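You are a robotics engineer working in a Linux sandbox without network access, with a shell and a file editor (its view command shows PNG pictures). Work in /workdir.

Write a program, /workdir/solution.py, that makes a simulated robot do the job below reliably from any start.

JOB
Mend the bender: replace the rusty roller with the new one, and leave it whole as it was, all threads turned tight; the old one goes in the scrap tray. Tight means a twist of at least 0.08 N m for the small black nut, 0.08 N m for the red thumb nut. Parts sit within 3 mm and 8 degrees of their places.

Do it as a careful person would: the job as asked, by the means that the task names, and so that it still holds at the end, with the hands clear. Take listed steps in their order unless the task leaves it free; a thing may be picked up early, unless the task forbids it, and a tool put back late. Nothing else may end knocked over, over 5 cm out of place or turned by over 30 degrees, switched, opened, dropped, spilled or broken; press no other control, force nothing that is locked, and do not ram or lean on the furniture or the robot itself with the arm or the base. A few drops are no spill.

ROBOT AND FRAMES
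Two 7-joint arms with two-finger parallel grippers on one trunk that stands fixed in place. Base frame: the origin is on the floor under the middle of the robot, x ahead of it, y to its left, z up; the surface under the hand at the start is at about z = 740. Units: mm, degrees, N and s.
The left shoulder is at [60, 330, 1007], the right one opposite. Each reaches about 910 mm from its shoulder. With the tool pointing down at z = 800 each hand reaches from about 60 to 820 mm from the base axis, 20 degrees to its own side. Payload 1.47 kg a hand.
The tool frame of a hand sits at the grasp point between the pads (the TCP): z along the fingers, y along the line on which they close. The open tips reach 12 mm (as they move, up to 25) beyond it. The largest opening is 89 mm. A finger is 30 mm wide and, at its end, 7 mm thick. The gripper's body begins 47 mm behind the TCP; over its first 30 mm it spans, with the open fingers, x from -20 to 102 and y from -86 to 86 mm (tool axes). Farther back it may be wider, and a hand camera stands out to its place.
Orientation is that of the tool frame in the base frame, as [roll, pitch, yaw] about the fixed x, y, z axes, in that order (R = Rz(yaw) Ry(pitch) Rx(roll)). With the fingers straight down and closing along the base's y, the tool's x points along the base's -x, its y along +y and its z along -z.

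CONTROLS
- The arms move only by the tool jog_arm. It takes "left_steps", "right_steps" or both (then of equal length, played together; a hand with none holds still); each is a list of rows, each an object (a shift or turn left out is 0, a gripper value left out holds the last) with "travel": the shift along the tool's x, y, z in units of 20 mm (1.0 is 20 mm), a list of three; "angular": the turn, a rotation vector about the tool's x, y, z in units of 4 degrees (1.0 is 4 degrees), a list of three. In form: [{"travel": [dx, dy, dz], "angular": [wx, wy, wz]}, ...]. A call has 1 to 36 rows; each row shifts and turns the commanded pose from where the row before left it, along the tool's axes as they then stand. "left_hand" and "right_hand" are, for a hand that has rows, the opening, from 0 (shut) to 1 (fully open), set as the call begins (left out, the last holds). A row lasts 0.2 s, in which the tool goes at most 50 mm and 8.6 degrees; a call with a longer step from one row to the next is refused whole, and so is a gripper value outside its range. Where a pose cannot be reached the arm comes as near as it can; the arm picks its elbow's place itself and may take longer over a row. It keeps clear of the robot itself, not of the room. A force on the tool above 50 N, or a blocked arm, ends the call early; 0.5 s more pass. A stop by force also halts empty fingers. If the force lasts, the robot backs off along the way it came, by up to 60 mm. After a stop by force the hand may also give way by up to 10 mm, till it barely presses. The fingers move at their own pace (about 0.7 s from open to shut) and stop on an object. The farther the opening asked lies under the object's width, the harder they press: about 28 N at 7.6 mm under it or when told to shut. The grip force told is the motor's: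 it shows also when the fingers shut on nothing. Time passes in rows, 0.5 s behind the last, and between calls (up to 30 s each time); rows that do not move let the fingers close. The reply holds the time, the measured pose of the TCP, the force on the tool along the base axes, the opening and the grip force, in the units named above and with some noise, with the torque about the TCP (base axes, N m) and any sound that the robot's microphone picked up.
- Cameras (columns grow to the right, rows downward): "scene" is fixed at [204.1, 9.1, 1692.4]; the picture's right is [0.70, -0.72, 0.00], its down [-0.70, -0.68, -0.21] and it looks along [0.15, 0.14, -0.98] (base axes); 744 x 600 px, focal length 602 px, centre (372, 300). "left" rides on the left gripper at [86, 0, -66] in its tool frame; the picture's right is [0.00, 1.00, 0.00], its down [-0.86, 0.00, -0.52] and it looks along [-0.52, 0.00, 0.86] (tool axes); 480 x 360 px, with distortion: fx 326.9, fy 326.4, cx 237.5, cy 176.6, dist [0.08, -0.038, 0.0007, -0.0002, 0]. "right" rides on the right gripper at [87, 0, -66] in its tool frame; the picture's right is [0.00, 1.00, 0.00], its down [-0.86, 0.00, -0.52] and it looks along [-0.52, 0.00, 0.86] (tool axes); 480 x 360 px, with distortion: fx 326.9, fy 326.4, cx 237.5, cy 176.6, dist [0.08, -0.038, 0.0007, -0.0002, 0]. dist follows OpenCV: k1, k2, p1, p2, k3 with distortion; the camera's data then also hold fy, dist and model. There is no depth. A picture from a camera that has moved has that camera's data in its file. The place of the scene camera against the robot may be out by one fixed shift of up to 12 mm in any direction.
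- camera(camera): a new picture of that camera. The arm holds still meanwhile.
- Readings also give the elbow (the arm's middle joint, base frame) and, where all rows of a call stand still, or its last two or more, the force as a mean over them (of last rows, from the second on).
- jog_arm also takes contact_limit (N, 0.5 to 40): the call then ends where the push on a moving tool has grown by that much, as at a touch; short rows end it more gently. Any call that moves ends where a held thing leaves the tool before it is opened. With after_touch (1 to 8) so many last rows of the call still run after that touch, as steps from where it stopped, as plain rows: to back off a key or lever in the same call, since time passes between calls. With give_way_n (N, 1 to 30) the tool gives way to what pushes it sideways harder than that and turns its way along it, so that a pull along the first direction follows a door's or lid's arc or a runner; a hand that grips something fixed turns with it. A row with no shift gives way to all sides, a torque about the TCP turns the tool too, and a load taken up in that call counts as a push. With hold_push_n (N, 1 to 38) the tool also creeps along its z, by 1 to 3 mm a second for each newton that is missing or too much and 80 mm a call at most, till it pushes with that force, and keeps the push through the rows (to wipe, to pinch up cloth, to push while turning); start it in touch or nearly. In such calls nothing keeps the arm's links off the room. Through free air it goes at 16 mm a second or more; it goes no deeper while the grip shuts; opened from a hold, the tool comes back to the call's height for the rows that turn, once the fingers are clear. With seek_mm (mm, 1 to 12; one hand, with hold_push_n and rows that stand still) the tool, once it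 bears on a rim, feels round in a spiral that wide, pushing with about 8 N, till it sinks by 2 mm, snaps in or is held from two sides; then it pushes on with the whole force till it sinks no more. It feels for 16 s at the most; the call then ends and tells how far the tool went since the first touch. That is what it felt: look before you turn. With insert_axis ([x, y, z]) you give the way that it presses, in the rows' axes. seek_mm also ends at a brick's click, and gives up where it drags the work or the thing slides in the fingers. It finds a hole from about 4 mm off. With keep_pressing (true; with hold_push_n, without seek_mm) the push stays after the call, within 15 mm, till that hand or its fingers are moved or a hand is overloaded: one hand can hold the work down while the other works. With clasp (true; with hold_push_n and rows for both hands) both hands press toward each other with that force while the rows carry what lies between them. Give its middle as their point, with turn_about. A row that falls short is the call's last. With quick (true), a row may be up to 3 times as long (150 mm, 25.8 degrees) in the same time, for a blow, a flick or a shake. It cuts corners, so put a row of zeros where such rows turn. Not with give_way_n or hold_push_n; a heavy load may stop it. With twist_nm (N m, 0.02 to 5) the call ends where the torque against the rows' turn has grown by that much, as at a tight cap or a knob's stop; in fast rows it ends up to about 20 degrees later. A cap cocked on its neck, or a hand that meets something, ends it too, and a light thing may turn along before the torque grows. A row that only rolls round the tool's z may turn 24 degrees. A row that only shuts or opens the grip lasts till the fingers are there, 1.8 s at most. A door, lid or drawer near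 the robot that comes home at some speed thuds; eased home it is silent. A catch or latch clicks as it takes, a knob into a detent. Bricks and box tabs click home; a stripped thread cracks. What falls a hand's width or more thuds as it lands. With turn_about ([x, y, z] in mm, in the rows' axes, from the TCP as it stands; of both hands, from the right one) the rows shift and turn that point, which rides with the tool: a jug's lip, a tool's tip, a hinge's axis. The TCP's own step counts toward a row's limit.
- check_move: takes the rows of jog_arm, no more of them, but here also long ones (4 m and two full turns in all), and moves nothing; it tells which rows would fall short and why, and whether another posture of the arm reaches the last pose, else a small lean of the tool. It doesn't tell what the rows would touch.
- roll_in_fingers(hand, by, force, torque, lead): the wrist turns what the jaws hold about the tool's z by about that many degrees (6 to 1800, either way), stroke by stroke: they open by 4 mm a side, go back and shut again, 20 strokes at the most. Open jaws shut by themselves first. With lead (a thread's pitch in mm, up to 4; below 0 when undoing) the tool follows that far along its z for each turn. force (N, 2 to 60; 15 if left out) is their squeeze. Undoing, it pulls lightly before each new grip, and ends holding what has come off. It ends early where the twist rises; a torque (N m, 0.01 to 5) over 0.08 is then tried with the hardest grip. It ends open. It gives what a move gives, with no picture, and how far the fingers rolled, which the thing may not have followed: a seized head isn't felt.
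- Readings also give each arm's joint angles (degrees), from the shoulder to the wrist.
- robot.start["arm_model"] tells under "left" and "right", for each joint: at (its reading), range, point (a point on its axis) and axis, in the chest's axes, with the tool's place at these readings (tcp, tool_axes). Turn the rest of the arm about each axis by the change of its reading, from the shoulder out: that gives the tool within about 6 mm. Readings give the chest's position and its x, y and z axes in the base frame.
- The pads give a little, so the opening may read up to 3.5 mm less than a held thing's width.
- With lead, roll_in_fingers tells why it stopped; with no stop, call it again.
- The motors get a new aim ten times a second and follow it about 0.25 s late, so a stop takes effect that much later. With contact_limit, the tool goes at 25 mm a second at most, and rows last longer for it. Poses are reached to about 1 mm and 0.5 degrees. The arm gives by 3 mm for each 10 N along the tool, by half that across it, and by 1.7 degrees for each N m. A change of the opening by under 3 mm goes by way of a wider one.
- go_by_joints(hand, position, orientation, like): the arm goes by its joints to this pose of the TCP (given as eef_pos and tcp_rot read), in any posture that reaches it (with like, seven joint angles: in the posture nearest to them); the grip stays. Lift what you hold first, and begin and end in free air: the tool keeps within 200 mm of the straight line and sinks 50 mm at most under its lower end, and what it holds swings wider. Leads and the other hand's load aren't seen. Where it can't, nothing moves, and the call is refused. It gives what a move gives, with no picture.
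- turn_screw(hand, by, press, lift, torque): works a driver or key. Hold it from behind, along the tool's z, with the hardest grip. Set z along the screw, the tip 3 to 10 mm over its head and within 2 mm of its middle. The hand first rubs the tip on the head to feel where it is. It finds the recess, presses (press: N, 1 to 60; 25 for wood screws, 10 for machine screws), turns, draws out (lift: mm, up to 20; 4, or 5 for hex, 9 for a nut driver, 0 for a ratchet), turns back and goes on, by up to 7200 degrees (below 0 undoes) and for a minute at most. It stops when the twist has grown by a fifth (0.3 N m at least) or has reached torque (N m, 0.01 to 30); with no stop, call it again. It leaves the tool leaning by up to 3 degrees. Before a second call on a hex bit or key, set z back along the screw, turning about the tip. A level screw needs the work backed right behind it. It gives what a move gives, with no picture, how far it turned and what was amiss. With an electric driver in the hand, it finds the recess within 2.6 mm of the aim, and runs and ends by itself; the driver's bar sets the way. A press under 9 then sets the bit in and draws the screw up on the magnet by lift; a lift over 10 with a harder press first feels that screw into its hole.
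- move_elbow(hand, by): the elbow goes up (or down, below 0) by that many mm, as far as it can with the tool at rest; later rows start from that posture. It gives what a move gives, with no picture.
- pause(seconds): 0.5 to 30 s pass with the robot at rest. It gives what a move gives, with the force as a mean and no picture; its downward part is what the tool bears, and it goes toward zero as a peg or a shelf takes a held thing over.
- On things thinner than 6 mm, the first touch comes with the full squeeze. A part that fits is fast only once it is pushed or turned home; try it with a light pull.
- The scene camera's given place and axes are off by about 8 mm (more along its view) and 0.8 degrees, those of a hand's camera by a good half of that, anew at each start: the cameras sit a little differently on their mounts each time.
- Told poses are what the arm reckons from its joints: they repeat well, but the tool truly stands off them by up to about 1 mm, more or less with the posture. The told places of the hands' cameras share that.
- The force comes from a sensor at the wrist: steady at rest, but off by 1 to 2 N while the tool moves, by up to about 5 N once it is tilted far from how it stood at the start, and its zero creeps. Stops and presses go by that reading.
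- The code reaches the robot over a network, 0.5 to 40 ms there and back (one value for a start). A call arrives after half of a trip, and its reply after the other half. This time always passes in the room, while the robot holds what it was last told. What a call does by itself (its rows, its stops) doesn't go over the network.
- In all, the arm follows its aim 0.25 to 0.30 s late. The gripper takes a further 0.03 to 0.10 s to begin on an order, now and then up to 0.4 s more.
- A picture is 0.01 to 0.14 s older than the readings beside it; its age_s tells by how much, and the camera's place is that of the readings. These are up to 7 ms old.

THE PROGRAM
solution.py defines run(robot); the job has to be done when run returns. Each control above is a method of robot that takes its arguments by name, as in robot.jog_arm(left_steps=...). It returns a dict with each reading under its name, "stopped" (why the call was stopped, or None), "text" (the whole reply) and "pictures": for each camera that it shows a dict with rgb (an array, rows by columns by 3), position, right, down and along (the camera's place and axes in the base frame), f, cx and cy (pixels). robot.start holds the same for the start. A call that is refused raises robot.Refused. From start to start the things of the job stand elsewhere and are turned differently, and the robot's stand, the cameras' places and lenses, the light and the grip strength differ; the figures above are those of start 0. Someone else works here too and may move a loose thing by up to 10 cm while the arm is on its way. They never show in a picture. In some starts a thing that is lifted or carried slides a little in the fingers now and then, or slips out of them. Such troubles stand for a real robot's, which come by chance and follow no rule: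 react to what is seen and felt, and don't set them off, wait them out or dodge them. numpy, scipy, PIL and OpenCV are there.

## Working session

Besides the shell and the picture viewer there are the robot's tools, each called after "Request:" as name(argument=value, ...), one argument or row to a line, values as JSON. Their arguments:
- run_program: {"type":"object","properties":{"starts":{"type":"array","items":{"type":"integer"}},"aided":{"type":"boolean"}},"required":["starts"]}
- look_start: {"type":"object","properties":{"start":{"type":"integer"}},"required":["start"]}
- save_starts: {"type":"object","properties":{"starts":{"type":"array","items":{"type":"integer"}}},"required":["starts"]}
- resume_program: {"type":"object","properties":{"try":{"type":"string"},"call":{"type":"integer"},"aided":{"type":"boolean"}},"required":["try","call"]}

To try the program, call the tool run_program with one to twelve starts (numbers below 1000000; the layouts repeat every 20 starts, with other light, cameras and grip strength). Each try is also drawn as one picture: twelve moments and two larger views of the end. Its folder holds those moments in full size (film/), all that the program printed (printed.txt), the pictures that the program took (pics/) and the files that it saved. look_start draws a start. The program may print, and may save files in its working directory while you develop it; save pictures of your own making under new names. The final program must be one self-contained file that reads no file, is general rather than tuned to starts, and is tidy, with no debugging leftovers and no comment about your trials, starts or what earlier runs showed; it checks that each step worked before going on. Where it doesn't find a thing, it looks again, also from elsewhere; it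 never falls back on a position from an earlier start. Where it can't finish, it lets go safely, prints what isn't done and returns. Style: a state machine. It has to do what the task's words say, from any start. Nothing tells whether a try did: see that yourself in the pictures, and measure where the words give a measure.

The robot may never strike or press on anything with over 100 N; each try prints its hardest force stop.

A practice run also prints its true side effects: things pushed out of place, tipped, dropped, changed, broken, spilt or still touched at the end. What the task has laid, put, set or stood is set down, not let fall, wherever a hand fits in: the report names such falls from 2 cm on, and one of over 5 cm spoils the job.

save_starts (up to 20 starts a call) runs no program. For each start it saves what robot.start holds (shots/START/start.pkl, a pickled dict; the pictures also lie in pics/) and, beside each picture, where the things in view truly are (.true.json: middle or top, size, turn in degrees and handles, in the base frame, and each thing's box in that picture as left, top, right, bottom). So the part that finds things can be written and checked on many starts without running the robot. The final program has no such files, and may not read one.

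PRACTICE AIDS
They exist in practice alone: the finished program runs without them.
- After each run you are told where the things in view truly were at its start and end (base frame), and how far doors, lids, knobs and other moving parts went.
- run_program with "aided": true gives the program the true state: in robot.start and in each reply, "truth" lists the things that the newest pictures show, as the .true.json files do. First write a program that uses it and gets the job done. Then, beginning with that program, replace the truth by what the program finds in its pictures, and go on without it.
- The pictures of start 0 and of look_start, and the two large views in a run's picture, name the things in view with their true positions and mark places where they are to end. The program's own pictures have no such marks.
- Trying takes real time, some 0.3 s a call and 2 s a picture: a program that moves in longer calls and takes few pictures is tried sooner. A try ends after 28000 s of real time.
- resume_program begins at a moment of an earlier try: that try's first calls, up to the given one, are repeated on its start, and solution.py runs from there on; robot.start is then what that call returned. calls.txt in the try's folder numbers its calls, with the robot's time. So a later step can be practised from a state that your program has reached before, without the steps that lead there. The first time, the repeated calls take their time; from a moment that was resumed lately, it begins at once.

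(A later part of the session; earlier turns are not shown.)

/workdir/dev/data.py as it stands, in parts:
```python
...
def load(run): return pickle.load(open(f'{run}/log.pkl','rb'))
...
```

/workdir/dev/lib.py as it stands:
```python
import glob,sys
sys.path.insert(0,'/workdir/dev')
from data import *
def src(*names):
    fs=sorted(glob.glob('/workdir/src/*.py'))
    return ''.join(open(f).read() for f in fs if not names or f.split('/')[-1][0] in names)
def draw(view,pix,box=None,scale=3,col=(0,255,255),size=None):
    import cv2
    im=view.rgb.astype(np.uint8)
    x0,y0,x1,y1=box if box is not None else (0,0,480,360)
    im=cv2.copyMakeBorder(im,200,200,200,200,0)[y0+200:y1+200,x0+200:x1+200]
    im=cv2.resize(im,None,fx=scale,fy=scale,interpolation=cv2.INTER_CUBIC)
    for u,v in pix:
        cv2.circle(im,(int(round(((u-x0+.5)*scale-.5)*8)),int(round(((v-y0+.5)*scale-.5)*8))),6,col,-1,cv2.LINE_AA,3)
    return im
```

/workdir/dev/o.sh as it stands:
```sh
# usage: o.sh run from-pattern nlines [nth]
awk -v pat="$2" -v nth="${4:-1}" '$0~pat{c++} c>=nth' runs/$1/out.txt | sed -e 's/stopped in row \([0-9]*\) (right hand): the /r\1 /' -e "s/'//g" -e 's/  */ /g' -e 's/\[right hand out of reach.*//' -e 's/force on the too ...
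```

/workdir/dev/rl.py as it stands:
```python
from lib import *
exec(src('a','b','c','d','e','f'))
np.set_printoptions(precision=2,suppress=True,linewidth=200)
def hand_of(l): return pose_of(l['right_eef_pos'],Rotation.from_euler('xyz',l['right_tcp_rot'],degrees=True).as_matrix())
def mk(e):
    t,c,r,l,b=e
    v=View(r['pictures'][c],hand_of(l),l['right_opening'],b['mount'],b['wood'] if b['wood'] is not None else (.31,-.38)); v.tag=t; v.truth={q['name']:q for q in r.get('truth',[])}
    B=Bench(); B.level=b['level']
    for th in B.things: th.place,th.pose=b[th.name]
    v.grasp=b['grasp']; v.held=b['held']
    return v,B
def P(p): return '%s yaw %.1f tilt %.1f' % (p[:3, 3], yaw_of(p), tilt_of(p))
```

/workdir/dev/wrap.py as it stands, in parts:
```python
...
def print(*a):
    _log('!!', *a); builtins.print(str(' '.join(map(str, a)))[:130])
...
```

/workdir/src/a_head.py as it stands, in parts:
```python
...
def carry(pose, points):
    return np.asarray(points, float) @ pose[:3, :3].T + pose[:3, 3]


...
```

Request:
run_program(
  starts=[1,3,7,8,10,11,13,14,15,17,5,6],
  aided=true,
)

```text
start 1: the program ran to its end; ended at 605 s after 293 calls; force stops 0; side effects: none; picture: runs/018_start1/film.png
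truly, at the start (base frame, mm): new roller middle [438.0, 119.0, 758.0], turned 168.0 degrees; brass guide roller middle [376.0, 53.0, 767.0], turned -90.0 degrees; brass guide roller middle [376.0, -13.0, 767.0], turned -90.0 degrees; crank middle [353.0, -15.0, 805.0], turned -90.0 degrees; white spacer middle [353.0, 20.0, 802.0], turned -90.0 degrees; small black nut middle [376.0, 53.0, 779.0], turned -90.0 degrees; small black nut middle [376.0, -13.0, 779.0], turned -90.0 degrees; red thumb nut middle [353.0, 20.0, 813.0], turned -90.0 degrees; rusty roller middle [353.0, 20.0, 778.0], turned -90.0 degrees; scrap top [307.0, 247.0, 744.0], turned -60.0 degrees; bender leaflet middle [592.0, 130.0, 873.0], turned -91.0 degrees; scrap tray middle [307.0, 247.0, 754.0], turned -60.0 degrees; pick carton middle [353.0, -290.0, 749.0], turned -82.0 degrees; knob carton middle [433.0, -300.0, 752.0], turned -96.0 degrees; pickup carton middle [518.0, -290.0, 753.0], turned -86.0 degrees
truly, at the end (base frame, mm): new roller middle [353.0, 20.0, 778.0], turned -180.0 degrees; brass guide roller middle [376.0, 53.0, 767.0], turned -90.0 degrees; brass guide roller middle [376.0, -13.0, 767.0], turned -90.0 degrees; crank middle [354.0, -15.0, 805.0], turned -90.0 degrees; small black nut middle [376.0, 53.0, 779.0], turned -90.0 degrees; small black nut middle [376.0, -13.0, 779.0], turned -90.0 degrees; red thumb nut middle [351.0, 152.0, 746.0], turned -90.0 degrees; rusty roller middle [307.0, 247.0, 762.0], turned -113.0 degrees; scrap top [307.0, 247.0, 744.0], turned -60.0 degrees; bender leaflet middle [592.0, 130.0, 873.0], turned -91.0 degrees; scrap tray middle [307.0, 247.0, 754.0], turned -60.0 degrees
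turn_crank: row 1 steps farther than a row can; nothing moved
turn_crank: row 1 steps farther than a row can; nothing moved
turn_crank: row 1 steps farther than a row can; nothing moved
turn_crank: row 1 steps farther than a row can; nothing moved
turn_crank: row 1 steps farther than a row can; nothing moved
turn_crank: row 1 steps farther than a row can; nothing moved
turn_crank: row 1 steps farther than a row can; nothing moved
turn_crank: row 1 steps farther than a row can; nothing moved
turn_crank: row 1 steps farther than a row can; nothing moved
turn_crank: row 1 steps farther than a row can; nothing moved
turn_crank: row 1 steps farther than a row can; nothing moved
turn_crank: row 1 steps farther than a row can; nothing moved
turn_crank: row 1 steps farther than a row can; nothing moved
turn_crank: row 1 steps farther than a row can; nothing moved
turn_crank: row 1 steps farther than a row can; nothing moved
turn_crank: row 1 steps farther than a row can; nothing moved
turn_crank: row 1 steps farther than a row can; nothing moved
turn_crank: row 1 steps farther than a row can; nothing moved
turn_crank: row 1 steps farther than a row can; nothing moved
turn_crank: row 1 steps farther than a row can; nothing moved
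Not done: the white spacer is not on the post; the red thumb nut is not on the post; the thumb nut is not tight

start 3: the program ran to its end; ended at 625 s after 308 calls; force stops 0; side effects: none; picture: runs/018_start3/film.png
truly, at the start (base frame, mm): new roller middle [255.0, -102.0, 758.0], turned 53.0 degrees; brass guide roller middle [376.0, 153.0, 767.0], turned -90.0 degrees; brass guide roller middle [376.0, 87.0, 767.0], turned -90.0 degrees; crank middle [353.0, 85.0, 805.0], turned -90.0 degrees; small black nut middle [376.0, 153.0, 779.0], turned -90.0 degrees; small black nut middle [376.0, 87.0, 779.0], turned -90.0 degrees; red thumb nut middle [353.0, 120.0, 813.0], turned -90.0 degrees; rusty roller middle [353.0, 120.0, 778.0], turned -90.0 degrees; scrap top [353.0, 367.0, 744.0], turned -73.0 degrees; scrap tray middle [353.0, 367.0, 754.0], turned -73.0 degrees; pickup carton middle [518.0, -190.0, 753.0], turned -86.0 degrees; knob carton middle [433.0, -200.0, 752.0], turned -96.0 degrees; pick carton middle [353.0, -190.0, 749.0], turned -82.0 degrees; bender leaflet middle [656.0, 227.0, 873.0], turned -92.0 degrees; wax tin middle [273.0, -200.0, 749.0], turned -90.0 degrees
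truly, at the end (base frame, mm): new roller middle [353.0, 120.0, 778.0], turned 90.0 degrees; brass guide roller middle [376.0, 153.0, 767.0], turned -90.0 degrees; brass guide roller middle [376.0, 87.0, 767.0], turned -90.0 degrees; crank middle [354.0, 85.0, 805.0], turned -90.0 degrees; white spacer middle [459.0, 153.0, 745.0], turned 30.0 degrees; small black nut middle [376.0, 153.0, 779.0], turned -90.0 degrees; small black nut middle [376.0, 87.0, 779.0], turned -90.0 degrees; red thumb nut middle [472.0, 116.0, 746.0], turned -90.0 degrees; rusty roller middle [352.0, 366.0, 762.0], turned -113.0 degrees; scrap top [353.0, 367.0, 744.0], turned -73.0 degrees; scrap tray middle [353.0, 367.0, 754.0], turned -73.0 degrees; bender leaflet middle [656.0, 227.0, 873.0], turned -92.0 degrees; wax tin middle [273.0, -200.0, 749.0], turned -90.0 degrees
truly, parts that move: blue card box inner wall turns from 90 (shut) to 0 (open) degrees: 0 at the start, 0 to 0 on the way, 0 at the end; blue card box right front ear turns from 90 (shut) to 0 (open) degrees: -0 at the start, -0 to -0 on the way, -0 at the end; blue card box wall top turns from 90 (shut) to 0 (open) degrees: 0 at the start, 0 to 0 on the way, 0 at the end
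lift: stopped in row 14 (right hand): the held thing left the tool
turn_crank: row 1 steps farther than a row can; nothing moved
turn_crank: row 1 steps farther than a row can; nothing moved
turn_crank: row 1 steps farther than a row can; nothing moved
turn_crank: row 1 steps farther than a row can; nothing moved
turn_crank: row 1 steps farther than a row can; nothing moved
turn_crank: row 1 steps farther than a row can; nothing moved
turn_crank: row 1 steps farther than a row can; nothing moved
turn_crank: row 1 steps farther than a row can; nothing moved
turn_crank: row 1 steps farther than a row can; nothing moved
turn_crank: row 1 steps farther than a row can; nothing moved
turn_crank: row 1 steps farther than a row can; nothing moved
turn_crank: row 1 steps farther than a row can; nothing moved
turn_crank: row 1 steps farther than a row can; nothing moved
turn_crank: row 1 steps farther than a row can; nothing moved
turn_crank: row 1 steps farther than a row can; nothing moved
turn_crank: row 1 steps farther than a row can; nothing moved
turn_crank: row 1 steps farther than a row can; nothing moved
turn_crank: row 1 steps farther than a row can; nothing moved
turn_crank: row 1 steps farther than a row can; nothing moved
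Not done: the white spacer is not on the post; the red thumb nut is not on the post; the thumb nut is not tight

start 7: the program ran to its end; ended at 591 s after 290 calls; force stops 0; side effects: none; picture: runs/018_start7/film.png
truly, at the start (base frame, mm): new roller middle [310.0, 130.0, 758.0], turned -6.0 degrees; brass guide roller middle [376.0, 53.0, 767.0], turned -90.0 degrees; brass guide roller middle [376.0, -13.0, 767.0], turned -90.0 degrees; crank middle [353.0, -15.0, 805.0], turned -90.0 degrees; small black nut middle [376.0, 53.0, 779.0], turned -90.0 degrees; small black nut middle [376.0, -13.0, 779.0], turned -90.0 degrees; red thumb nut middle [353.0, 20.0, 813.0], turned -90.0 degrees; rusty roller middle [353.0, 20.0, 778.0], turned -90.0 degrees; scrap top [304.0, 251.0, 744.0], turned -124.0 degrees; bender leaflet middle [581.0, 146.0, 873.0], turned -92.0 degrees; scrap tray middle [304.0, 251.0, 754.0], turned -124.0 degrees; knob carton middle [433.0, -300.0, 752.0], turned -96.0 degrees; pickup carton middle [518.0, -290.0, 753.0], turned -86.0 degrees; pick carton middle [353.0, -290.0, 749.0], turned -82.0 degrees; wax tin middle [273.0, -300.0, 749.0], turned -90.0 degrees
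truly, at the end (base frame, mm): new roller middle [353.0, 20.0, 778.0], turned 0.0 degrees; brass guide roller middle [376.0, 53.0, 767.0], turned -90.0 degrees; brass guide roller middle [376.0, -13.0, 767.0], turned -90.0 degrees; crank middle [354.0, -15.0, 805.0], turned -90.0 degrees; white spacer middle [304.0, -124.0, 745.0], turned 75.0 degrees; small black nut middle [376.0, 53.0, 779.0], turned -90.0 degrees; small black nut middle [376.0, -13.0, 779.0], turned -90.0 degrees; red thumb nut middle [376.0, 152.0, 746.0], turned -90.0 degrees; rusty roller middle [304.0, 251.0, 762.0], turned -113.0 degrees; scrap top [304.0, 251.0, 744.0], turned -124.0 degrees; bender leaflet middle [581.0, 146.0, 873.0], turned -92.0 degrees; scrap tray middle [304.0, 251.0, 754.0], turned -124.0 degrees; pick carton middle [353.0, -290.0, 749.0], turned -82.0 degrees; wax tin middle [273.0, -300.0, 749.0], turned -90.0 degrees
turn_crank: row 1 steps farther than a row can; nothing moved
turn_crank: row 1 steps farther than a row can; nothing moved
turn_crank: row 1 steps farther than a row can; nothing moved
turn_crank: row 1 steps farther than a row can; nothing moved
turn_crank: row 1 steps farther than a row can; nothing moved
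turn_crank: row 1 steps farther than a row can; nothing moved
turn_crank: row 1 steps farther than a row can; nothing moved
turn_crank: row 1 steps farther than a row can; nothing moved
turn_crank: row 1 steps farther than a row can; nothing moved
turn_crank: row 1 steps farther than a row can; nothing moved
turn_crank: row 1 steps farther than a row can; nothing moved
turn_crank: row 1 steps farther than a row can; nothing moved
turn_crank: row 1 steps farther than a row can; nothing moved
turn_crank: row 1 steps farther than a row can; nothing moved
turn_crank: row 1 steps farther than a row can; nothing moved
turn_crank: row 1 steps farther than a row can; nothing moved
turn_crank: row 1 steps farther than a row can; nothing moved
turn_crank: row 1 steps farther than a row can; nothing moved
turn_crank: row 1 steps farther than a row can; nothing moved
turn_crank: row 1 steps farther than a row can; nothing moved
Not done: the white spacer is not on the post; the red thumb nut is not on the post; the thumb nut is not tight

start 8: the program ran to its end; ended at 449 s after 197 calls; force stops 0; side effects: fb crank is still touched; picture: runs/018_start8/film.png
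truly, at the start (base frame, mm): new roller middle [251.0, 5.0, 758.0], turned 173.0 degrees; brass guide roller middle [376.0, 53.0, 767.0], turned -90.0 degrees; brass guide roller middle [376.0, -13.0, 767.0], turned -90.0 degrees; crank middle [353.0, -15.0, 805.0], turned -90.0 degrees; white spacer middle [353.0, 20.0, 802.0], turned -90.0 degrees; small black nut middle [376.0, 53.0, 779.0], turned -90.0 degrees; small black nut middle [376.0, -13.0, 779.0], turned -90.0 degrees; red thumb nut middle [353.0, 20.0, 813.0], turned -90.0 degrees; rusty roller middle [353.0, 20.0, 778.0], turned -90.0 degrees; scrap top [380.0, 206.0, 744.0], turned -101.0 degrees; scrap tray middle [380.0, 206.0, 754.0], turned -101.0 degrees; bender leaflet middle [654.0, 20.0, 873.0], turned -87.0 degrees; knob carton middle [433.0, -300.0, 752.0], turned -96.0 degrees; pickup carton middle [518.0, -290.0, 753.0], turned -86.0 degrees; pick carton middle [353.0, -290.0, 749.0], turned -82.0 degrees; wax tin middle [273.0, -300.0, 749.0], turned -90.0 degrees
truly, at the end (base frame, mm): new roller middle [251.0, 5.0, 758.0], turned 173.0 degrees; brass guide roller middle [376.0, 53.0, 767.0], turned -90.0 degrees; brass guide roller middle [376.0, -13.0, 767.0], turned -90.0 degrees; crank middle [472.0, -55.0, 782.0], turned -90.0 degrees; white spacer middle [460.0, 57.0, 745.0], turned 23.0 degrees; small black nut middle [376.0, 53.0, 779.0], turned -90.0 degrees; small black nut middle [376.0, -13.0, 779.0], turned -90.0 degrees; red thumb nut middle [474.0, -76.0, 747.0], turned -99.0 degrees; rusty roller middle [353.0, 20.0, 778.0], turned -90.0 degrees; scrap top [380.0, 206.0, 744.0], turned -101.0 degrees; bender leaflet middle [654.0, 20.0, 873.0], turned -87.0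 degrees; pickup carton middle [518.0, -290.0, 753.0], turned -86.0 degrees; scrap tray middle [380.0, 206.0, 754.0], turned -101.0 degrees; knob carton middle [433.0, -300.0, 752.0], turned -96.0 degrees; pick carton middle [353.0, -290.0, 749.0], turned -82.0 degrees; wax tin middle [273.0, -300.0, 749.0], turned -90.0 degrees
truly, parts that move: blue card box inner wall turns from 90 (shut) to 0 (open) degrees: 0 at the start, 0 to 0 on the way, 0 at the end
ked; the c
put_aside: the crank did not get down: stopped in row 8 (right hand): the force on the tool changed by as much as was asked; the c
put_aside: the crank did not get down: stopped in row 9 (right hand): the force on the tool changed by as much as was asked; the c
put_aside: the crank did not get down: stopped in row 9 (right hand): the force on the tool changed by as much as was asked; the c
put_aside: the crank did not get down: stopped in row 9 (right hand): the force on the tool changed by as much as was asked; the c
put_aside: the crank did not get down: stopped in row 9 (right hand): the force on the tool changed by as much as was asked; the c
put_aside: the crank did not get down: stopped in row 5 (right hand): the force on the tool changed by as much as was asked; the c
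put_aside: the crank did not get down: stopped in row 5 (right hand): the force on the tool changed by as much as was asked; the c
put_aside: the crank did not get down: stopped in row 5 (right hand): the force on the tool changed by as much as was asked; the c
put_aside: the crank did not get down: stopped in row 4 (right hand): the force on the tool changed by as much as was asked; the c
put_aside: the crank did not get down: stopped in row 4 (right hand): the force on the tool changed by as much as was asked; the c
put_aside: the crank did not get down: stopped in row 5 (right hand): the force on the tool changed by as much as was asked; the c
put_aside: the crank did not get down: stopped in row 5 (right hand): the force on the tool changed by as much as was asked; the c
put_aside: the crank did not get down: stopped in row 4 (right hand): the force on the tool changed by as much as was asked; the c
put_aside: the crank did not get down: stopped in row 4 (right hand): the force on the tool changed by as much as was asked; the c
put_aside: the crank did not get down: stopped in row 5 (right hand): the force on the tool changed by as much as was asked; the c
put_aside: the crank did not get down: stopped in row 3 (right hand): the force on the tool changed by as much as was asked; the c
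put_aside: the crank did not get down: stopped in row 3 (right hand): the force on the tool changed by as much as was asked; the c
give_up: the crank did not get down: stopped in row 3 (right hand): the force on the tool changed by as much as was asked; the com
Not done: the new roller is not on the post; the crank is not on the post; the white spacer is not on the post; the red thumb nut

start 10: the program ran to its end; ended at 632 s after 240 calls; force stops 0; side effects: none; picture: runs/018_start10/film.png
truly, at the start (base frame, mm): new roller middle [553.0, 51.0, 758.0], turned -75.0 degrees; brass guide roller middle [476.0, 53.0, 767.0], turned -90.0 degrees; brass guide roller middle [476.0, -13.0, 767.0], turned -90.0 degrees; crank middle [453.0, -14.0, 805.0], turned -90.0 degrees; white spacer middle [453.0, 20.0, 802.0], turned -90.0 degrees; small black nut middle [476.0, 53.0, 779.0], turned -90.0 degrees; small black nut middle [476.0, -13.0, 779.0], turned -90.0 degrees; red thumb nut middle [453.0, 20.0, 813.0], turned -90.0 degrees; rusty roller middle [453.0, 20.0, 778.0], turned -90.0 degrees; scrap top [456.0, 249.0, 744.0], turned -109.0 degrees; scrap tray middle [456.0, 249.0, 754.0], turned -109.0 degrees; wax tin middle [373.0, -300.0, 749.0], turned -90.0 degrees; bender leaflet middle [719.0, 161.0, 873.0], turned -98.0 degrees; pick carton middle [453.0, -290.0, 749.0], turned -82.0 degrees; knob carton middle [533.0, -300.0, 752.0], turned -96.0 degrees
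truly, at the end (base frame, mm): new roller middle [453.0, 20.0, 778.0], turned -90.0 degrees; brass guide roller middle [476.0, 53.0, 767.0], turned -90.0 degrees; brass guide roller middle [476.0, -13.0, 767.0], turned -90.0 degrees; crank middle [453.0, -15.0, 805.0], turned -91.0 degrees; white spacer middle [453.0, 20.0, 802.0], turned 160.0 degrees; small black nut middle [476.0, 53.0, 779.0], turned -90.0 degrees; small black nut middle [476.0, -13.0, 779.0], turned -90.0 degrees; red thumb nut middle [453.0, 20.0, 813.0], turned -91.0 degrees; rusty roller middle [456.0, 249.0, 762.0], turned -124.0 degrees; scrap top [456.0, 249.0, 744.0], turned -109.0 degrees; pick carton middle [453.0, -290.0, 749.0], turned -82.0 degrees; wax tin middle [373.0, -300.0, 749.0], turned -90.0 degrees; knob carton middle [533.0, -300.0, 752.0], turned -96.0 degrees; pickup carton middle [618.0, -290.0, 753.0], turned -86.0 degrees
The bender is mended and the rusty roller is in the scrap tray.

start 11: the program ran to its end; ended at 609 s after 234 calls; force stops 0; side effects: none; picture: runs/018_start11/film.png
truly, at the start (base frame, mm): new roller middle [483.0, 112.0, 758.0], turned 29.0 degrees; brass guide roller middle [376.0, 53.0, 767.0], turned -90.0 degrees; brass guide roller middle [376.0, -13.0, 767.0], turned -90.0 degrees; crank middle [353.0, -15.0, 805.0], turned -90.0 degrees; small black nut middle [376.0, 53.0, 779.0], turned -90.0 degrees; small black nut middle [376.0, -13.0, 779.0], turned -90.0 degrees; red thumb nut middle [353.0, 20.0, 813.0], turned -90.0 degrees; rusty roller middle [353.0, 20.0, 778.0], turned -90.0 degrees; scrap top [360.0, 246.0, 744.0], turned -82.0 degrees; scrap tray middle [360.0, 246.0, 754.0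], turned -82.0 degrees; bender leaflet middle [668.0, 95.0, 873.0], turned -101.0 degrees; pick carton middle [353.0, -290.0, 749.0], turned -82.0 degrees; knob carton middle [433.0, -300.0, 752.0], turned -96.0 degrees; pickup carton middle [518.0, -290.0, 753.0], turned -86.0 degrees; wax tin middle [273.0, -300.0, 749.0], turned -90.0 degrees
truly, at the end (base frame, mm): new roller middle [353.0, 20.0, 778.0], turned -1.0 degrees; brass guide roller middle [376.0, 53.0, 767.0], turned -90.0 degrees; brass guide roller middle [376.0, -13.0, 767.0], turned -90.0 degrees; crank middle [353.0, -15.0, 805.0], turned -91.0 degrees; small black nut middle [376.0, 53.0, 779.0], turned -90.0 degrees; small black nut middle [376.0, -13.0, 779.0], turned -90.0 degrees; red thumb nut middle [353.0, 20.0, 813.0], turned -91.0 degrees; rusty roller middle [360.0, 246.0, 762.0], turned -117.0 degrees; scrap top [360.0, 246.0, 744.0], turned -82.0 degrees; pick carton middle [353.0, -290.0, 749.0], turned -82.0 degrees; wax tin middle [273.0, -300.0, 749.0], turned -90.0 degrees; knob carton middle [433.0, -300.0, 752.0], turned -96.0 degrees; pickup carton middle [518.0, -290.0, 753.0], turned -86.0 degrees
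truly, parts that move: blue card box inner wall turns from 90 (shut) to 0 (open) degrees: 0 at the start, 0 to 0 on the way, 0 at the end
The bender is mended and the rusty roller is in the scrap tray.

start 13: the program ran to its end; ended at 587 s after 298 calls; force stops 0; side effects: none; picture: runs/018_start13/film.png
truly, at the start (base frame, mm): new roller middle [298.0, 164.0, 758.0], turned 148.0 degrees; brass guide roller middle [426.0, 103.0, 767.0], turned -90.0 degrees; brass guide roller middle [426.0, 37.0, 767.0], turned -90.0 degrees; crank middle [403.0, 36.0, 805.0], turned -90.0 degrees; white spacer middle [403.0, 70.0, 802.0], turned -90.0 degrees; small black nut middle [426.0, 103.0, 779.0], turned -90.0 degrees; small black nut middle [426.0, 37.0, 779.0], turned -90.0 degrees; red thumb nut middle [403.0, 70.0, 813.0], turned -90.0 degrees; rusty roller middle [403.0, 70.0, 778.0], turned -90.0 degrees; scrap top [436.0, 294.0, 744.0], turned -118.0 degrees; knob carton middle [483.0, -250.0, 752.0], turned -96.0 degrees; pick carton middle [403.0, -240.0, 749.0], turned -82.0 degrees; pickup carton middle [568.0, -240.0, 753.0], turned -86.0 degrees; wax tin middle [323.0, -250.0, 749.0], turned -90.0 degrees; scrap tray middle [436.0, 294.0, 754.0], turned -118.0 degrees; bender leaflet middle [727.0, 140.0, 873.0], turned -81.0 degrees
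truly, at the end (base frame, mm): new roller middle [403.0, 70.0, 778.0], turned -179.0 degrees; brass guide roller middle [426.0, 103.0, 767.0], turned -90.0 degrees; brass guide roller middle [426.0, 37.0, 767.0], turned -90.0 degrees; crank middle [403.0, 35.0, 805.0], turned -89.0 degrees; white spacer middle [520.0, 105.0, 745.0], turned 60.0 degrees; small black nut middle [426.0, 103.0, 779.0], turned -90.0 degrees; small black nut middle [426.0, 37.0, 779.0], turned -90.0 degrees; red thumb nut middle [521.0, 69.0, 746.0], turned -90.0 degrees; rusty roller middle [435.0, 291.0, 762.0], turned -121.0 degrees; scrap top [436.0, 294.0, 744.0], turned -118.0 degrees; scrap tray middle [436.0, 294.0, 754.0], turned -118.0 degrees; bender leaflet middle [727.0, 140.0, 873.0], turned -81.0 degrees; wax tin middle [323.0, -250.0, 749.0], turned -90.0 degrees
truly, parts that move: blue card box inner wall turns from 90 (shut) to 0 (open) degrees: 0 at the start, 0 to 0 on the way, 0 at the end
turn_crank: row 1 steps farther than a row can; nothing moved
turn_crank: row 1 steps farther than a row can; nothing moved
turn_crank: row 1 steps farther than a row can; nothing moved
turn_crank: row 1 steps farther than a row can; nothing moved
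turn_crank: row 1 steps farther than a row can; nothing moved
turn_crank: row 1 steps farther than a row can; nothing moved
turn_crank: row 1 steps farther than a row can; nothing moved
turn_crank: row 1 steps farther than a row can; nothing moved
turn_crank: row 1 steps farther than a row can; nothing moved
turn_crank: row 1 steps farther than a row can; nothing moved
turn_crank: row 1 steps farther than a row can; nothing moved
turn_crank: row 1 steps farther than a row can; nothing moved
turn_crank: row 1 steps farther than a row can; nothing moved
turn_crank: row 1 steps farther than a row can; nothing moved
turn_crank: row 1 steps farther than a row can; nothing moved
turn_crank: row 1 steps farther than a row can; nothing moved
turn_crank: row 1 steps farther than a row can; nothing moved
turn_crank: row 1 steps farther than a row can; nothing moved
turn_crank: row 1 steps farther than a row can; nothing moved
turn_crank: row 1 steps farther than a row can; nothing moved
Not done: the white spacer is not on the post; the red thumb nut is not on the post; the thumb nut is not tight

start 14: the program ran to its end; ended at 617 s after 232 calls; force stops 0; side effects: none; picture: runs/018_start14/film.png
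truly, at the start (base frame, mm): new roller middle [462.0, 109.0, 758.0], turned 123.0 degrees; brass guide roller middle [376.0, 53.0, 767.0], turned -90.0 degrees; brass guide roller middle [376.0, -13.0, 767.0], turned -90.0 degrees; crank middle [353.0, -15.0, 805.0], turned -90.0 degrees; small black nut middle [376.0, 53.0, 779.0], turned -90.0 degrees; small black nut middle [376.0, -13.0, 779.0], turned -90.0 degrees; red thumb nut middle [353.0, 20.0, 813.0], turned -90.0 degrees; rusty roller middle [353.0, 20.0, 778.0], turned -90.0 degrees; scrap top [372.0, 269.0, 744.0], turned -61.0 degrees; scrap tray middle [372.0, 269.0, 754.0], turned -61.0 degrees; bender leaflet middle [651.0, 166.0, 873.0], turned -100.0 degrees; pick carton middle [353.0, -290.0, 749.0], turned -82.0 degrees; knob carton middle [433.0, -300.0, 752.0], turned -96.0 degrees; pickup carton middle [518.0, -290.0, 753.0], turned -86.0 degrees
truly, at the end (base frame, mm): new roller middle [353.0, 20.0, 778.0], turned 89.0 degrees; brass guide roller middle [376.0, 53.0, 767.0], turned -90.0 degrees; brass guide roller middle [376.0, -13.0, 767.0], turned -90.0 degrees; crank middle [353.0, -15.0, 805.0], turned -91.0 degrees; small black nut middle [376.0, 53.0, 779.0], turned -90.0 degrees; small black nut middle [376.0, -13.0, 779.0], turned -90.0 degrees; red thumb nut middle [353.0, 20.0, 813.0], turned -47.0 degrees; rusty roller middle [371.0, 269.0, 762.0], turned -118.0 degrees; scrap top [372.0, 269.0, 744.0], turned -61.0 degrees; pick carton middle [353.0, -290.0, 749.0], turned -82.0 degrees; wax tin middle [273.0, -300.0, 749.0], turned -90.0 degrees; knob carton middle [433.0, -300.0, 752.0], turned -96.0 degrees; pickup carton middle [518.0, -290.0, 753.0], turned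 -86.0 degrees
The bender is mended and the rusty roller is in the scrap tray.

start 15: the program ran to its end; ended at 662 s after 281 calls; force stops 0; side effects: none; picture: runs/018_start15/film.png
truly, at the start (base frame, mm): new roller middle [717.0, -107.0, 758.0], turned -160.0 degrees; brass guide roller middle [576.0, 53.0, 767.0], turned -90.0 degrees; brass guide roller middle [576.0, -13.0, 767.0], turned -90.0 degrees; crank middle [553.0, -14.0, 805.0], turned -90.0 degrees; white spacer middle [553.0, 20.0, 802.0], turned -90.0 degrees; small black nut middle [576.0, 53.0, 779.0], turned -90.0 degrees; small black nut middle [576.0, -13.0, 779.0], turned -90.0 degrees; red thumb nut middle [553.0, 20.0, 813.0], turned -90.0 degrees; rusty roller middle [553.0, 20.0, 778.0], turned -90.0 degrees; scrap top [614.0, 260.0, 744.0], turned -87.0 degrees; wax tin middle [473.0, -300.0, 749.0], turned -90.0 degrees; pick carton middle [553.0, -290.0, 749.0], turned -82.0 degrees; scrap tray middle [614.0, 260.0, 754.0], turned -87.0 degrees
truly, at the end (base frame, mm): new roller middle [553.0, 20.0, 778.0], turned -180.0 degrees; brass guide roller middle [576.0, 53.0, 767.0], turned -90.0 degrees; brass guide roller middle [576.0, -13.0, 767.0], turned -90.0 degrees; crank middle [553.0, -14.0, 805.0], turned -90.0 degrees; white spacer middle [553.0, 20.0, 802.0], turned 70.0 degrees; small black nut middle [576.0, 53.0, 779.0], turned -90.0 degrees; small black nut middle [576.0, -13.0, 779.0], turned -90.0 degrees; red thumb nut middle [553.0, 20.0, 813.0], turned -91.0 degrees; rusty roller middle [608.0, 254.0, 762.0], turned -133.0 degrees; scrap top [614.0, 260.0, 744.0], turned -87.0 degrees; pick carton middle [553.0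, -290.0, 749.0], turned -82.0 degrees; wax tin middle [473.0, -300.0, 749.0], turned -90.0 degrees; knob carton middle [633.0, -300.0, 752.0], turned -96.0 degrees; pickup carton middle [718.0, -290.0, 753.0], turned -86.0 degrees
The bender is mended and the rusty roller is in the scrap tray.

start 17: the program ran to its end; ended at 636 s after 246 calls; force stops 0; side effects: none; picture: runs/018_start17/film.png
truly, at the start (base frame, mm): new roller middle [585.0, -165.0, 758.0], turned 118.0 degrees; brass guide roller middle [576.0, 53.0, 767.0], turned -90.0 degrees; brass guide roller middle [576.0, -13.0, 767.0], turned -90.0 degrees; crank middle [553.0, -14.0, 805.0], turned -90.0 degrees; white spacer middle [553.0, 20.0, 802.0], turned -90.0 degrees; small black nut middle [576.0, 53.0, 779.0], turned -90.0 degrees; small black nut middle [576.0, -13.0, 779.0], turned -90.0 degrees; red thumb nut middle [553.0, 20.0, 813.0], turned -90.0 degrees; rusty roller middle [553.0, 20.0, 778.0], turned -90.0 degrees; scrap top [494.0, 241.0, 744.0], turned -120.0 degrees; wax tin middle [473.0, -300.0, 749.0], turned -90.0 degrees; pick carton middle [553.0, -290.0, 749.0], turned -82.0 degrees; scrap tray middle [494.0, 241.0, 754.0], turned -120.0 degrees; knob carton middle [633.0, -300.0, 752.0], turned -96.0 degrees; blue card box right front ear middle [475.0, -481.0, 741.0], turned to -0.0 degrees (shut 90.0, open 0.0); blue card box inner wall middle [603.0, -421.0, 741.0], turned to 0.0 degrees (shut 90.0, open 0.0)
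truly, at the end (base frame, mm): new roller middle [553.0, 20.0, 778.0], turned 90.0 degrees; brass guide roller middle [576.0, 53.0, 767.0], turned -90.0 degrees; brass guide roller middle [576.0, -13.0, 767.0], turned -90.0 degrees; crank middle [553.0, -14.0, 805.0], turned -91.0 degrees; white spacer middle [553.0, 20.0, 802.0], turned 90.0 degrees; small black nut middle [576.0, 53.0, 779.0], turned -90.0 degrees; small black nut middle [576.0, -13.0, 779.0], turned -90.0 degrees; red thumb nut middle [553.0, 20.0, 813.0], turned -1.0 degrees; rusty roller middle [490.0, 235.0, 762.0], turned -127.0 degrees; scrap top [494.0, 241.0, 744.0], turned -120.0 degrees; pick carton middle [553.0, -290.0, 749.0], turned -82.0 degrees; wax tin middle [473.0, -300.0, 749.0], turned -90.0 degrees; knob carton middle [633.0, -300.0, 752.0], turned -96.0 degrees; bender leaflet middle [783.0, 132.0, 873.0], turned -90.0 degrees; pickup carton middle [718.0, -290.0, 753.0], turned -86.0 degrees
truly, parts that move: blue card box right front ear turns from 90 (shut) to 0 (open) degrees: -0 at the start, -0 to -0 on the way, -0 at the end; blue card box inner wall turns from 90 (shut) to 0 (open) degrees: 0 at the start, 0 to 0 on the way, 0 at the end
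The bender is mended and the rusty roller is in the scrap tray.

start 5: the program ran to its end; ended at 679 s after 268 calls; force stops 0; side effects: none; picture: runs/018_start5/film.png
truly, at the start (base frame, mm): new roller middle [322.0, -108.0, 758.0], turned 178.0 degrees; brass guide roller middle [376.0, 53.0, 767.0], turned -90.0 degrees; brass guide roller middle [376.0, -13.0, 767.0], turned -90.0 degrees; crank middle [353.0, -14.0, 805.0], turned -90.0 degrees; white spacer middle [353.0, 20.0, 802.0], turned -90.0 degrees; small black nut middle [376.0, 53.0, 779.0], turned -90.0 degrees; small black nut middle [376.0, -13.0, 779.0], turned -90.0 degrees; red thumb nut middle [353.0, 20.0, 813.0], turned -90.0 degrees; rusty roller middle [353.0, 20.0, 778.0], turned -90.0 degrees; scrap top [403.0, 243.0, 744.0], turned -111.0 degrees; knob carton middle [433.0, -300.0, 752.0], turned -96.0 degrees; pick carton middle [353.0, -290.0, 749.0], turned -82.0 degrees; pickup carton middle [518.0, -290.0, 753.0], turned -86.0 degrees; scrap tray middle [403.0, 243.0, 754.0], turned -111.0 degrees; wax tin middle [273.0, -300.0, 749.0], turned -90.0 degrees; bender leaflet middle [638.0, 4.0, 873.0], turned -104.0 degrees
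truly, at the end (base frame, mm): new roller middle [353.0, 20.0, 778.0], turned 180.0 degrees; brass guide roller middle [376.0, 53.0, 767.0], turned -90.0 degrees; brass guide roller middle [376.0, -13.0, 767.0], turned -90.0 degrees; crank middle [353.0, -14.0, 805.0], turned -91.0 degrees; white spacer middle [353.0, 20.0, 802.0], turned -1.0 degrees; small black nut middle [376.0, 53.0, 779.0], turned -90.0 degrees; small black nut middle [376.0, -13.0, 779.0], turned -90.0 degrees; red thumb nut middle [353.0, 20.0, 813.0], turned -92.0 degrees; rusty roller middle [403.0, 244.0, 762.0], turned -121.0 degrees; scrap top [403.0, 243.0, 744.0], turned -111.0 degrees; pick carton middle [353.0, -290.0, 749.0], turned -82.0 degrees; wax tin middle [273.0, -300.0, 749.0], turned -90.0 degrees; knob carton middle [433.0, -300.0, 752.0], turned -96.0 degrees; bender leaflet middle [638.0, 4.0, 873.0], turned -104.0 degrees; pickup carton middle [518.0, -290.0, 753.0], turned -86.0 degrees
truly, parts that move: blue card box inner wall turns from 90 (shut) to 0 (open) degrees: 0 at the start, 0 to 0 on the way, 0 at the end
The bender is mended and the rusty roller is in the scrap tray.

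start 6: the program ran to its end; ended at 692 s after 281 calls; force stops 0; side effects: none; picture: runs/018_start6/film.png
truly, at the start (base frame, mm): new roller middle [335.0, -51.0, 758.0], turned -62.0 degrees; brass guide roller middle [376.0, 153.0, 767.0], turned -90.0 degrees; brass guide roller middle [376.0, 87.0, 767.0], turned -90.0 degrees; crank middle [353.0, 86.0, 805.0], turned -90.0 degrees; white spacer middle [353.0, 120.0, 802.0], turned -90.0 degrees; small black nut middle [376.0, 153.0, 779.0], turned -90.0 degrees; small black nut middle [376.0, 87.0, 779.0], turned -90.0 degrees; red thumb nut middle [353.0, 120.0, 813.0], turned -90.0 degrees; rusty roller middle [353.0, 120.0, 778.0], turned -90.0 degrees; scrap top [376.0, 305.0, 744.0], turned -109.0 degrees; scrap tray middle [376.0, 305.0, 754.0], turned -109.0 degrees; pick carton middle [353.0, -190.0, 749.0], turned -82.0 degrees; knob carton middle [433.0, -200.0, 752.0], turned -96.0 degrees; pickup carton middle [518.0, -190.0, 753.0], turned -86.0 degrees; wax tin middle [273.0, -200.0, 749.0], turned -90.0 degrees; bender leaflet middle [660.0, 194.0, 873.0], turned -92.0 degrees
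truly, at the end (base frame, mm): new roller middle [353.0, 120.0, 778.0], turned -90.0 degrees; brass guide roller middle [376.0, 153.0, 767.0], turned -90.0 degrees; brass guide roller middle [376.0, 87.0, 767.0], turned -90.0 degrees; crank middle [353.0, 86.0, 805.0], turned -90.0 degrees; white spacer middle [353.0, 120.0, 802.0], turned 72.0 degrees; small black nut middle [376.0, 153.0, 779.0], turned -90.0 degrees; small black nut middle [376.0, 87.0, 779.0], turned -90.0 degrees; red thumb nut middle [353.0, 120.0, 813.0], turned -88.0 degrees; rusty roller middle [377.0, 305.0, 762.0], turned -117.0 degrees; scrap top [376.0, 305.0, 744.0], turned -109.0 degrees; pick carton middle [353.0, -190.0, 749.0], turned -82.0 degrees; wax tin middle [273.0, -200.0, 749.0], turned -90.0 degrees; knob carton middle [433.0, -200.0, 752.0], turned -96.0 degrees; scrap tray middle [376.0, 305.0, 754.0], turned -109.0 degrees; pickup carton middle [518.0, -190.0, 753.0], turned -86.0 degrees
truly, parts that move: blue card box inner wall turns from 90 (shut) to 0 (open) degrees: 0 at the start, 0 to 0 on the way, 0 at the end
put_on: stopped in row 2 (right hand): the held thing left the tool
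put_on: the white spacer has slid in the fingers
The bender is mended and the rusty roller is in the scrap tray.
```

```bash
cd /workdir; for s in 1 3 7 13 10; do echo == $s; grep "seen_on_post crank" runs/018_start$s/out.txt | cut -c1-100 | head -4; done; echo; grep -n "TRUTH red\|STATE\|!!" runs/018_start8/out.txt | cut -c1-110 | sed -n 8,34p
```

```text
== 1
      seen_on_post crank [353.58  20.1  785.35] yaw -90.0 tilt 0.0 q 0.66
      seen_on_post crank [353.43  19.49 784.32] yaw -89.8 tilt 0.0 q 0.58
      seen_on_post crank [354.25  19.53 787.04] yaw 90.0 tilt 0.0 q 0.59
== 3
      seen_on_post crank [353.53 119.69 784.81] yaw -90.2 tilt 0.0 q 0.66
      seen_on_post crank [353.24 118.74 784.23] yaw -89.9 tilt 0.0 q 0.53
      seen_on_post crank [353.89 119.14 786.18] yaw 89.9 tilt 0.0 q 0.49
== 7
      seen_on_post crank [352.43  19.73 785.17] yaw -89.9 tilt 0.0 q 0.64
      seen_on_post crank [352.08  19.02 784.57] yaw -89.9 tilt 0.0 q 0.49
      seen_on_post crank [352.62  19.38 786.57] yaw 89.6 tilt 0.0 q 0.53
== 13
      seen_on_post crank [402.27  69.99 785.45] yaw -90.0 tilt 0.0 q 0.62
      seen_on_post crank [402.    69.28 784.86] yaw -89.7 tilt 0.0 q 0.54
      seen_on_post crank [402.29  69.51 786.89] yaw 89.5 tilt 0.0 q 0.56
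== 10
      seen_on_post crank [454.43  19.85 785.7 ] yaw -90.3 tilt 0.0 q 0.61
      seen_on_post crank [453.78  19.01 785.03] yaw -90.1 tilt 0.0 q 0.50
      seen_on_post crank [454.41  18.89 787.13] yaw -90.5 tilt 0.0 q 0.53
      seen_on_post crank [454.67  19.77 786.67] yaw -92.4 tilt 0.0 q 0.66

65:      TRUTH red thumb nut [353.0, 20.0, 815.0] 30.0 tilt 0 [809.0, 822.0]
68:      TRUTH red thumb nut [353.0, 20.0, 818.0] -120.0 tilt 0 [812.0, 825.0]
71:      TRUTH red thumb nut [353.0, 20.0, 824.0] 70.0 tilt 0 [817.0, 831.0]
72:STATE lift red thumb nut cpu 11
74:      TRUTH red thumb nut [354.0, 20.0, 832.0] 166.0 tilt 0 [825.0, 838.0]
76:      TRUTH red thumb nut [352.0, 20.0, 834.0] 70.0 tilt 0 [827.0, 841.0]
77:STATE put_aside red thumb nut cpu 11
79:      TRUTH red thumb nut [472.0, 21.0, 807.0] -91.0 tilt 0 [801.0, 814.0]
81:      TRUTH red thumb nut [472.0, 21.0, 775.0] -91.0 tilt 0 [768.0, 781.0]
84:      TRUTH red thumb nut [472.0, 21.0, 747.0] -91.0 tilt 0 [740.0, 753.0]
90:STATE take white spacer cpu 11
101:STATE lift white spacer cpu 11
104:STATE put_aside white spacer cpu 11
115:      TRUTH red thumb nut [473.0, -45.0, 746.0] -102.0 tilt 0 [740.0, 753.0]
119:      TRUTH red thumb nut [474.0, -70.0, 746.0] -102.0 tilt 0 [740.0, 753.0]
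120:STATE take crank cpu 12
131:STATE lift crank cpu 13
134:STATE put_aside crank cpu 13
142:!! put_aside: the crank did not get down: stopped in row 10 (right hand): the force on the tool changed by
143:STATE recover crank cpu 13
146:STATE put_aside crank cpu 13
152:!! put_aside: the crank did not get down: stopped in row 8 (right hand): the force on the tool changed by 
153:STATE recover crank cpu 13
156:STATE put_aside crank cpu 13
162:!! put_aside: the crank did not get down: stopped in row 8 (right hand): the force on the tool changed by 
163:STATE recover crank cpu 13
166:STATE put_aside crank cpu 13
```

```bash
cd /workdir; for s in 3 6; do echo == $s; n=$(grep -n "left the tool" runs/018_start$s/out.txt | head -1 | cut -d: -f1); sed -n "$((n-5)),$((n+26))p" runs/018_start$s/out.txt | sed -e 's/stopped in row \([0-9]*\) (right hand): the /r\1 /' -e "s/'//g" -e 's/  */ /g' | grep -v "#[0-9]* move 0\|pic" | cut -c1-170; done
```

```text
== 3
 #109 jog_ 7 t320 [353.8 119.5 812. -89.6 -0. -0. ] F [0.1, 0.2, 0.4] Mz 0.0 op 28.4 J7 -29.6 {contact_limit: 5} 
 #110 jog_ 1 t321 [353.4 119.4 812.9 -89.6 -0. -0. ] F [0.1, 0.7, -0.1] Mz -0.01 op 14.1 J7 -29.6 {right_hand: 0.0} 
 seen_in_hand rusty roller [-0.01 -0.06 53.5 ] (was [-0.3 0. 53.5]) q 0.49
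STATE lift rusty roller cpu 14
 #112 jog_ 14 t325 [353.7 119.6 881.8 -89.6 -0. -0. ] F [0.4, 0.3, -0.1] Mz 0.0 op 0.0 J7 -30.7 {contact_limit: 15} r14 held thing left the tool; the commanded 
!! lift: r14 held thing left the tool
STATE recover rusty roller cpu 14
 #113 jog_ 1 t326 [353.7 119.7 881.8 -89.6 -0. -0. ] F [0.6, 0.2, -0.1] Mz 0.01 op 27.9 J7 -30.7 {right_hand: 0.32} 
 #114 jog_ 1 t327 [353.7 119.6 881.8 -89.6 -0. -0. ] F [0.3, 0.1, 0.0] Mz 0.0 op 27.9 J7 -30.7 {contact_limit: 10} 
STATE search rusty roller cpu 14
 #116 jog_ 3 t329 [353.7 119.6 889.3 -89.6 -0.1 0.1] F [0.0, 0.2, -0.1] Mz 0.0 op 88.9 J7 -30.8 {right_hand: 1.0} 
 #117 jog_ 6 t330 [352.2 120.4 879. -60.1 -0.1 -0. ] F [0.3, 0.2, 0.0] Mz 0.0 op 88.9 J7 -58.8 
 seen_on_post rusty roller [353.59 119.36 759.88] yaw -87.0 tilt 0.0 q 0.62
STATE take rusty roller cpu 29
 #121 jog_ 6 t347 [353.6 119.6 841.6 -86.7 0.1 -0.1] F [0.2, 0.0, -0.1] Mz -0.01 op 28.4 J7 -32.6 {right_hand: 0.32} 
 look_at_post [353.67 119.69 739.4 ] yaw -0.1 tilt 0.0
 seen_on_post rusty roller [353.66 120.14 760.18] yaw -91.5 tilt 0.0 q 0.55
 #123 jog_ 1 t349 [353.7 119.9 837.4 -91.6 0.1 -0.1] F [0.6, 0.5, 0.1] Mz 0.0 op 28.4 J7 -27.9 
 #124 jog_ 7 t351 [354.1 120. 812. -91.6 -0. -0.1] F [0.2, 1.1, 0.3] Mz -0.01 op 28.4 J7 -27.4 {contact_limit: 5} 
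 #125 jog_ 1 t352 [353.6 120.1 812. -91.6 0.1 -0.1] F [-0.9, 0.2, 0.2] Mz 0.0 op 14.1 J7 -27.5 {right_hand: 0.0} 
 seen_in_hand rusty roller [-1.04 0.11 52.6 ] (was [-0.32 0. 52.6 ]) q 0.49
STATE lift rusty roller cpu 29
 #127 jog_ 14 t355 [353.9 119.6 880.9 -91.6 -0. -0. ] F [0.1, 0.3, -1.6] Mz 0.0 op 14.1 J7 -28.6 {contact_limit: 15} 
 TRUTH rusty roller [354.0, 120.0, 847.0] -91.0 tilt 0 [829.0, 865.0]
STATE scrap rusty roller cpu 29
 #128 check aches the last pose from here; it does with the tool turned by [28.0, -12.0, 0.0] degrees about the base axes)
== 6
 TRUTH crank [472.0, 44.0, 773.0] -90.0 tilt 0 [752.0, 793.0]
STATE put_on crank cpu 16
 #166 jog_ 2 t401 [471.3 56.2 828.2 -90.3 -0. -0.1] F [-0.1, 0.5, -0.6] Mz 0.0 op 0.0 J7 -40.3 
 TRUTH crank [478.0, 58.0, 760.0] -80.0 tilt 0 [740.0, 781.0]
 TRUTH red thumb nut [471.0, 120.0, 746.0] -87.0 tilt 0 [740.0, 753.0]
 #167 jog_ 8 t402 [467.1 59.1 829. -90.2 -0. 0.1] F [-1.3, 0.8, 0.7] Mz 0.0 op 0.0 J7 -40.1 r2 held thing left the tool; the commanded 
!! put_on: r2 held thing left the tool
STATE recover crank cpu 16
 #168 jog_ 1 t403 [468.6 57.7 828.6 -90.4 -0.1 -0.1] F [0.3, 0.1, -0.6] Mz -0.01 op 40.0 J7 -39.9 {right_hand: 0.45} 
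 #169 jog_ 8 t405 [468.2 57.2 859. -90.4 -0.1 -0.1] F [0.1, 0.2, -0.5] Mz -0.01 op 40.0 J7 -40.5 {contact_limit: 10} 
STATE search crank cpu 16
 #171 jog_ 3 t407 [468.2 57.6 889.9 -90.4 -0. -0.2] F [-0.4, -0.1, -0.4] Mz 0.0 op 88.4 J7 -41.1 {right_hand: 1.0} 
 #173 jog_ 15 t411 [ 428.8 80.4 938.5 -179.9 -0. 30.9] F [0.0, -0.2, 0.6] Mz 0.02 op 88.4 J7 83.5 
 sightings crank [473. 92. 740.] q 0.77; [574. 210. 740.] q 0.40; [616. 147. 740.] q 0.34; [562. 0. 740.] q 0.29
 sightings crank [329. 142. 760.] q 0.08
 #176 jog_ 8 t414 [ 462.5 42.9 839.9 -137.2 0.4 20. ] F [-0.2, 0.1, 0.2] Mz -0.01 op 88.4 J7 8.7 
 settle crank [472.85 91.25 739.8 ] yaw -80.3 tilt 0.0 q 0.66
STATE take crank cpu 18
 #180 jog_ 11 t418 [476.4 71.4 810.1 -80.6 -0. -0.3] F [-0.1, -0.1, -0.3] Mz 0.0 op 40.4 J7 -42.5 {right_hand: 0.45} 
 settle crank [473.35 91.52 739.8 ] yaw -80.2 tilt 0.0 q 0.76
 #182 jog_ 1 t420 [476.5 71.7 804.5 -80.1 0. -0.3] F [0.0, 0.2, -0.2] Mz 0.0 op 40.4 J7 -42.8 
 #183 jog_ 10 t422 [477.1 71.2 766.4 -80.1 0. -0.3] F [-0.1, 0.4, 0.1] Mz 0.0 op 40.4 J7 -41.5 {contact_limit: 5} 
 #184 jog_ 1 t423 [477.1 71.2 766.3 -80.1 0. -0.3] F [0.2, 0.2, 0.1] Mz 0.0 op 26.0 J7 -41.5 {right_hand: 0.0} 
 seen_in_hand crank [20.79 0.58 26.39] (was [20.8 0. 26.39]) q 0.51
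STATE lift crank cpu 18
 #186 jog_ 3 t425 [477.1 71. 778.2 -80.1 0. -0.2] F [0.0, 0.2, -1.0] Mz 0.0 op 26.0 J7 -41.9 {contact_limit: 15} 
```

```bash
cd /workdir; cat > dev/scan.py <<'E'
# slides in hand (from truth) and moves of things not held
from rl import *
import sys
for run in sorted(glob.glob('runs/'+sys.argv[1])):
    L=load(run); prev=None; last={}; out=[]
    for i,e in enumerate(L):
        T={q['name']:q for q in e[2].get('truth',[]) if 'centre' in q}; held=e[4]['held']; H=hand_of(e[3])
        if held and held in T:
            rel=carry(np.linalg.inv(H),T[held]['centre']); tl=T[held]['tilt']
            if prev and prev[0]==held and prev[3]==i-1 and e[0]!='take' and prev[4] not in('unscrew',) and (np.abs(rel-prev[1]).max()>1.6 or abs(tl-prev[2])>2) and e[0]!='scrap': out.append(f'pic{i} {e[0]} SLID {held} {(rel-prev[1]).round(1)} tilt {prev[2]}->{tl}')
            prev=(held,rel,tl,i,e[0]); last.pop(held,None)
        for n,q in T.items():
            if n==held or any(k in n for k in('blue','black','brass')): continue
            if n in last and np.linalg.norm(np.subtract(q['centre'],last[n]['centre']))>4: out.append(f"pic{i} {e[0]} MOVED {n} {last[n]['centre']}->{q['centre']} yaw {last[n]['yaw']}->{q['yaw']} tilt {q['tilt']}")
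            last[n]=q
    print(run,len(L)); [print('   ',o) for o in out[:6]]
E
python3 dev/scan.py '01[78]_*' | grep -v "screw_on MOVED red"; grep -A1 -B6 "has slid" runs/018_start6/out.txt | grep "seen_in\|TRUTH"; grep "seen_in_hand white" runs/018_start6/out.txt
```

```text
runs/017_start0 63
runs/017_start2 53
    pic38 put_aside SLID white spacer [-0.6  0.6 -2.9] tilt 0->0
runs/017_start4 48
runs/017_start9 63
    pic43 take MOVED red thumb nut [472.0, 33.0, 746.0]->[439.0, 121.0, 746.0] yaw -45.0->-42.0 tilt 0
runs/018_start1 35
runs/018_start10 49
runs/018_start11 48
runs/018_start13 35
    pic17 put_aside SLID white spacer [ 0.2 -0.2 -3.4] tilt 4->4
runs/018_start14 48
runs/018_start15 49
runs/018_start17 48
runs/018_start3 38
runs/018_start5 52
runs/018_start6 58
    pic41 put_on SLID white spacer [-0.5  0.3 -2.1] tilt 0->1
runs/018_start7 35
runs/018_start8 42
    pic18 put_aside MOVED red thumb nut [472.0, 21.0, 746.0]->[473.0, -45.0, 746.0] yaw -91.0->-102.0 tilt 0
    pic19 take MOVED red thumb nut [473.0, -45.0, 746.0]->[474.0, -70.0, 746.0] yaw -102.0->-102.0 tilt 0
    pic29 put_aside SLID crank [-1.  -0.2  2.1] tilt 7->11
    pic38 put_aside SLID crank [-0.7  0.   1.2] tilt 12->16
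    pic39 put_aside SLID crank [ 0.3  0.2 -1. ] tilt 16->13
      TRUTH white spacer [472.0, 153.0, 806.0] 24.0 tilt 0 [802.0, 811.0]
      TRUTH white spacer [352.0, 120.0, 832.0] 31.0 tilt 1 [827.0, 837.0]
      seen_in_hand white spacer [-1.56  0.88 26.93] (was [ 1.13  0.89 26.9 ]) q 0.60
      seen_in_hand white spacer [-0.06  0.88 26.8 ] (was [ 0.49  0.   26.8 ]) q 0.46
      seen_in_hand white spacer [ 1.13  0.89 26.9 ] (was [ 0.91  0.   26.9 ]) q 0.73
      seen_in_hand white spacer [-1.56  0.88 26.93] (was [ 1.13  0.89 26.9 ]) q 0.60
      seen_in_hand white spacer [ 0.85  0.89 27.6 ] (was [ 0.69  0.   27.6 ]) q 0.75
      seen_in_hand white spacer [ 0.62  0.86 27.6 ] (was [ 0.85  0.89 27.6 ]) q 0.75
```

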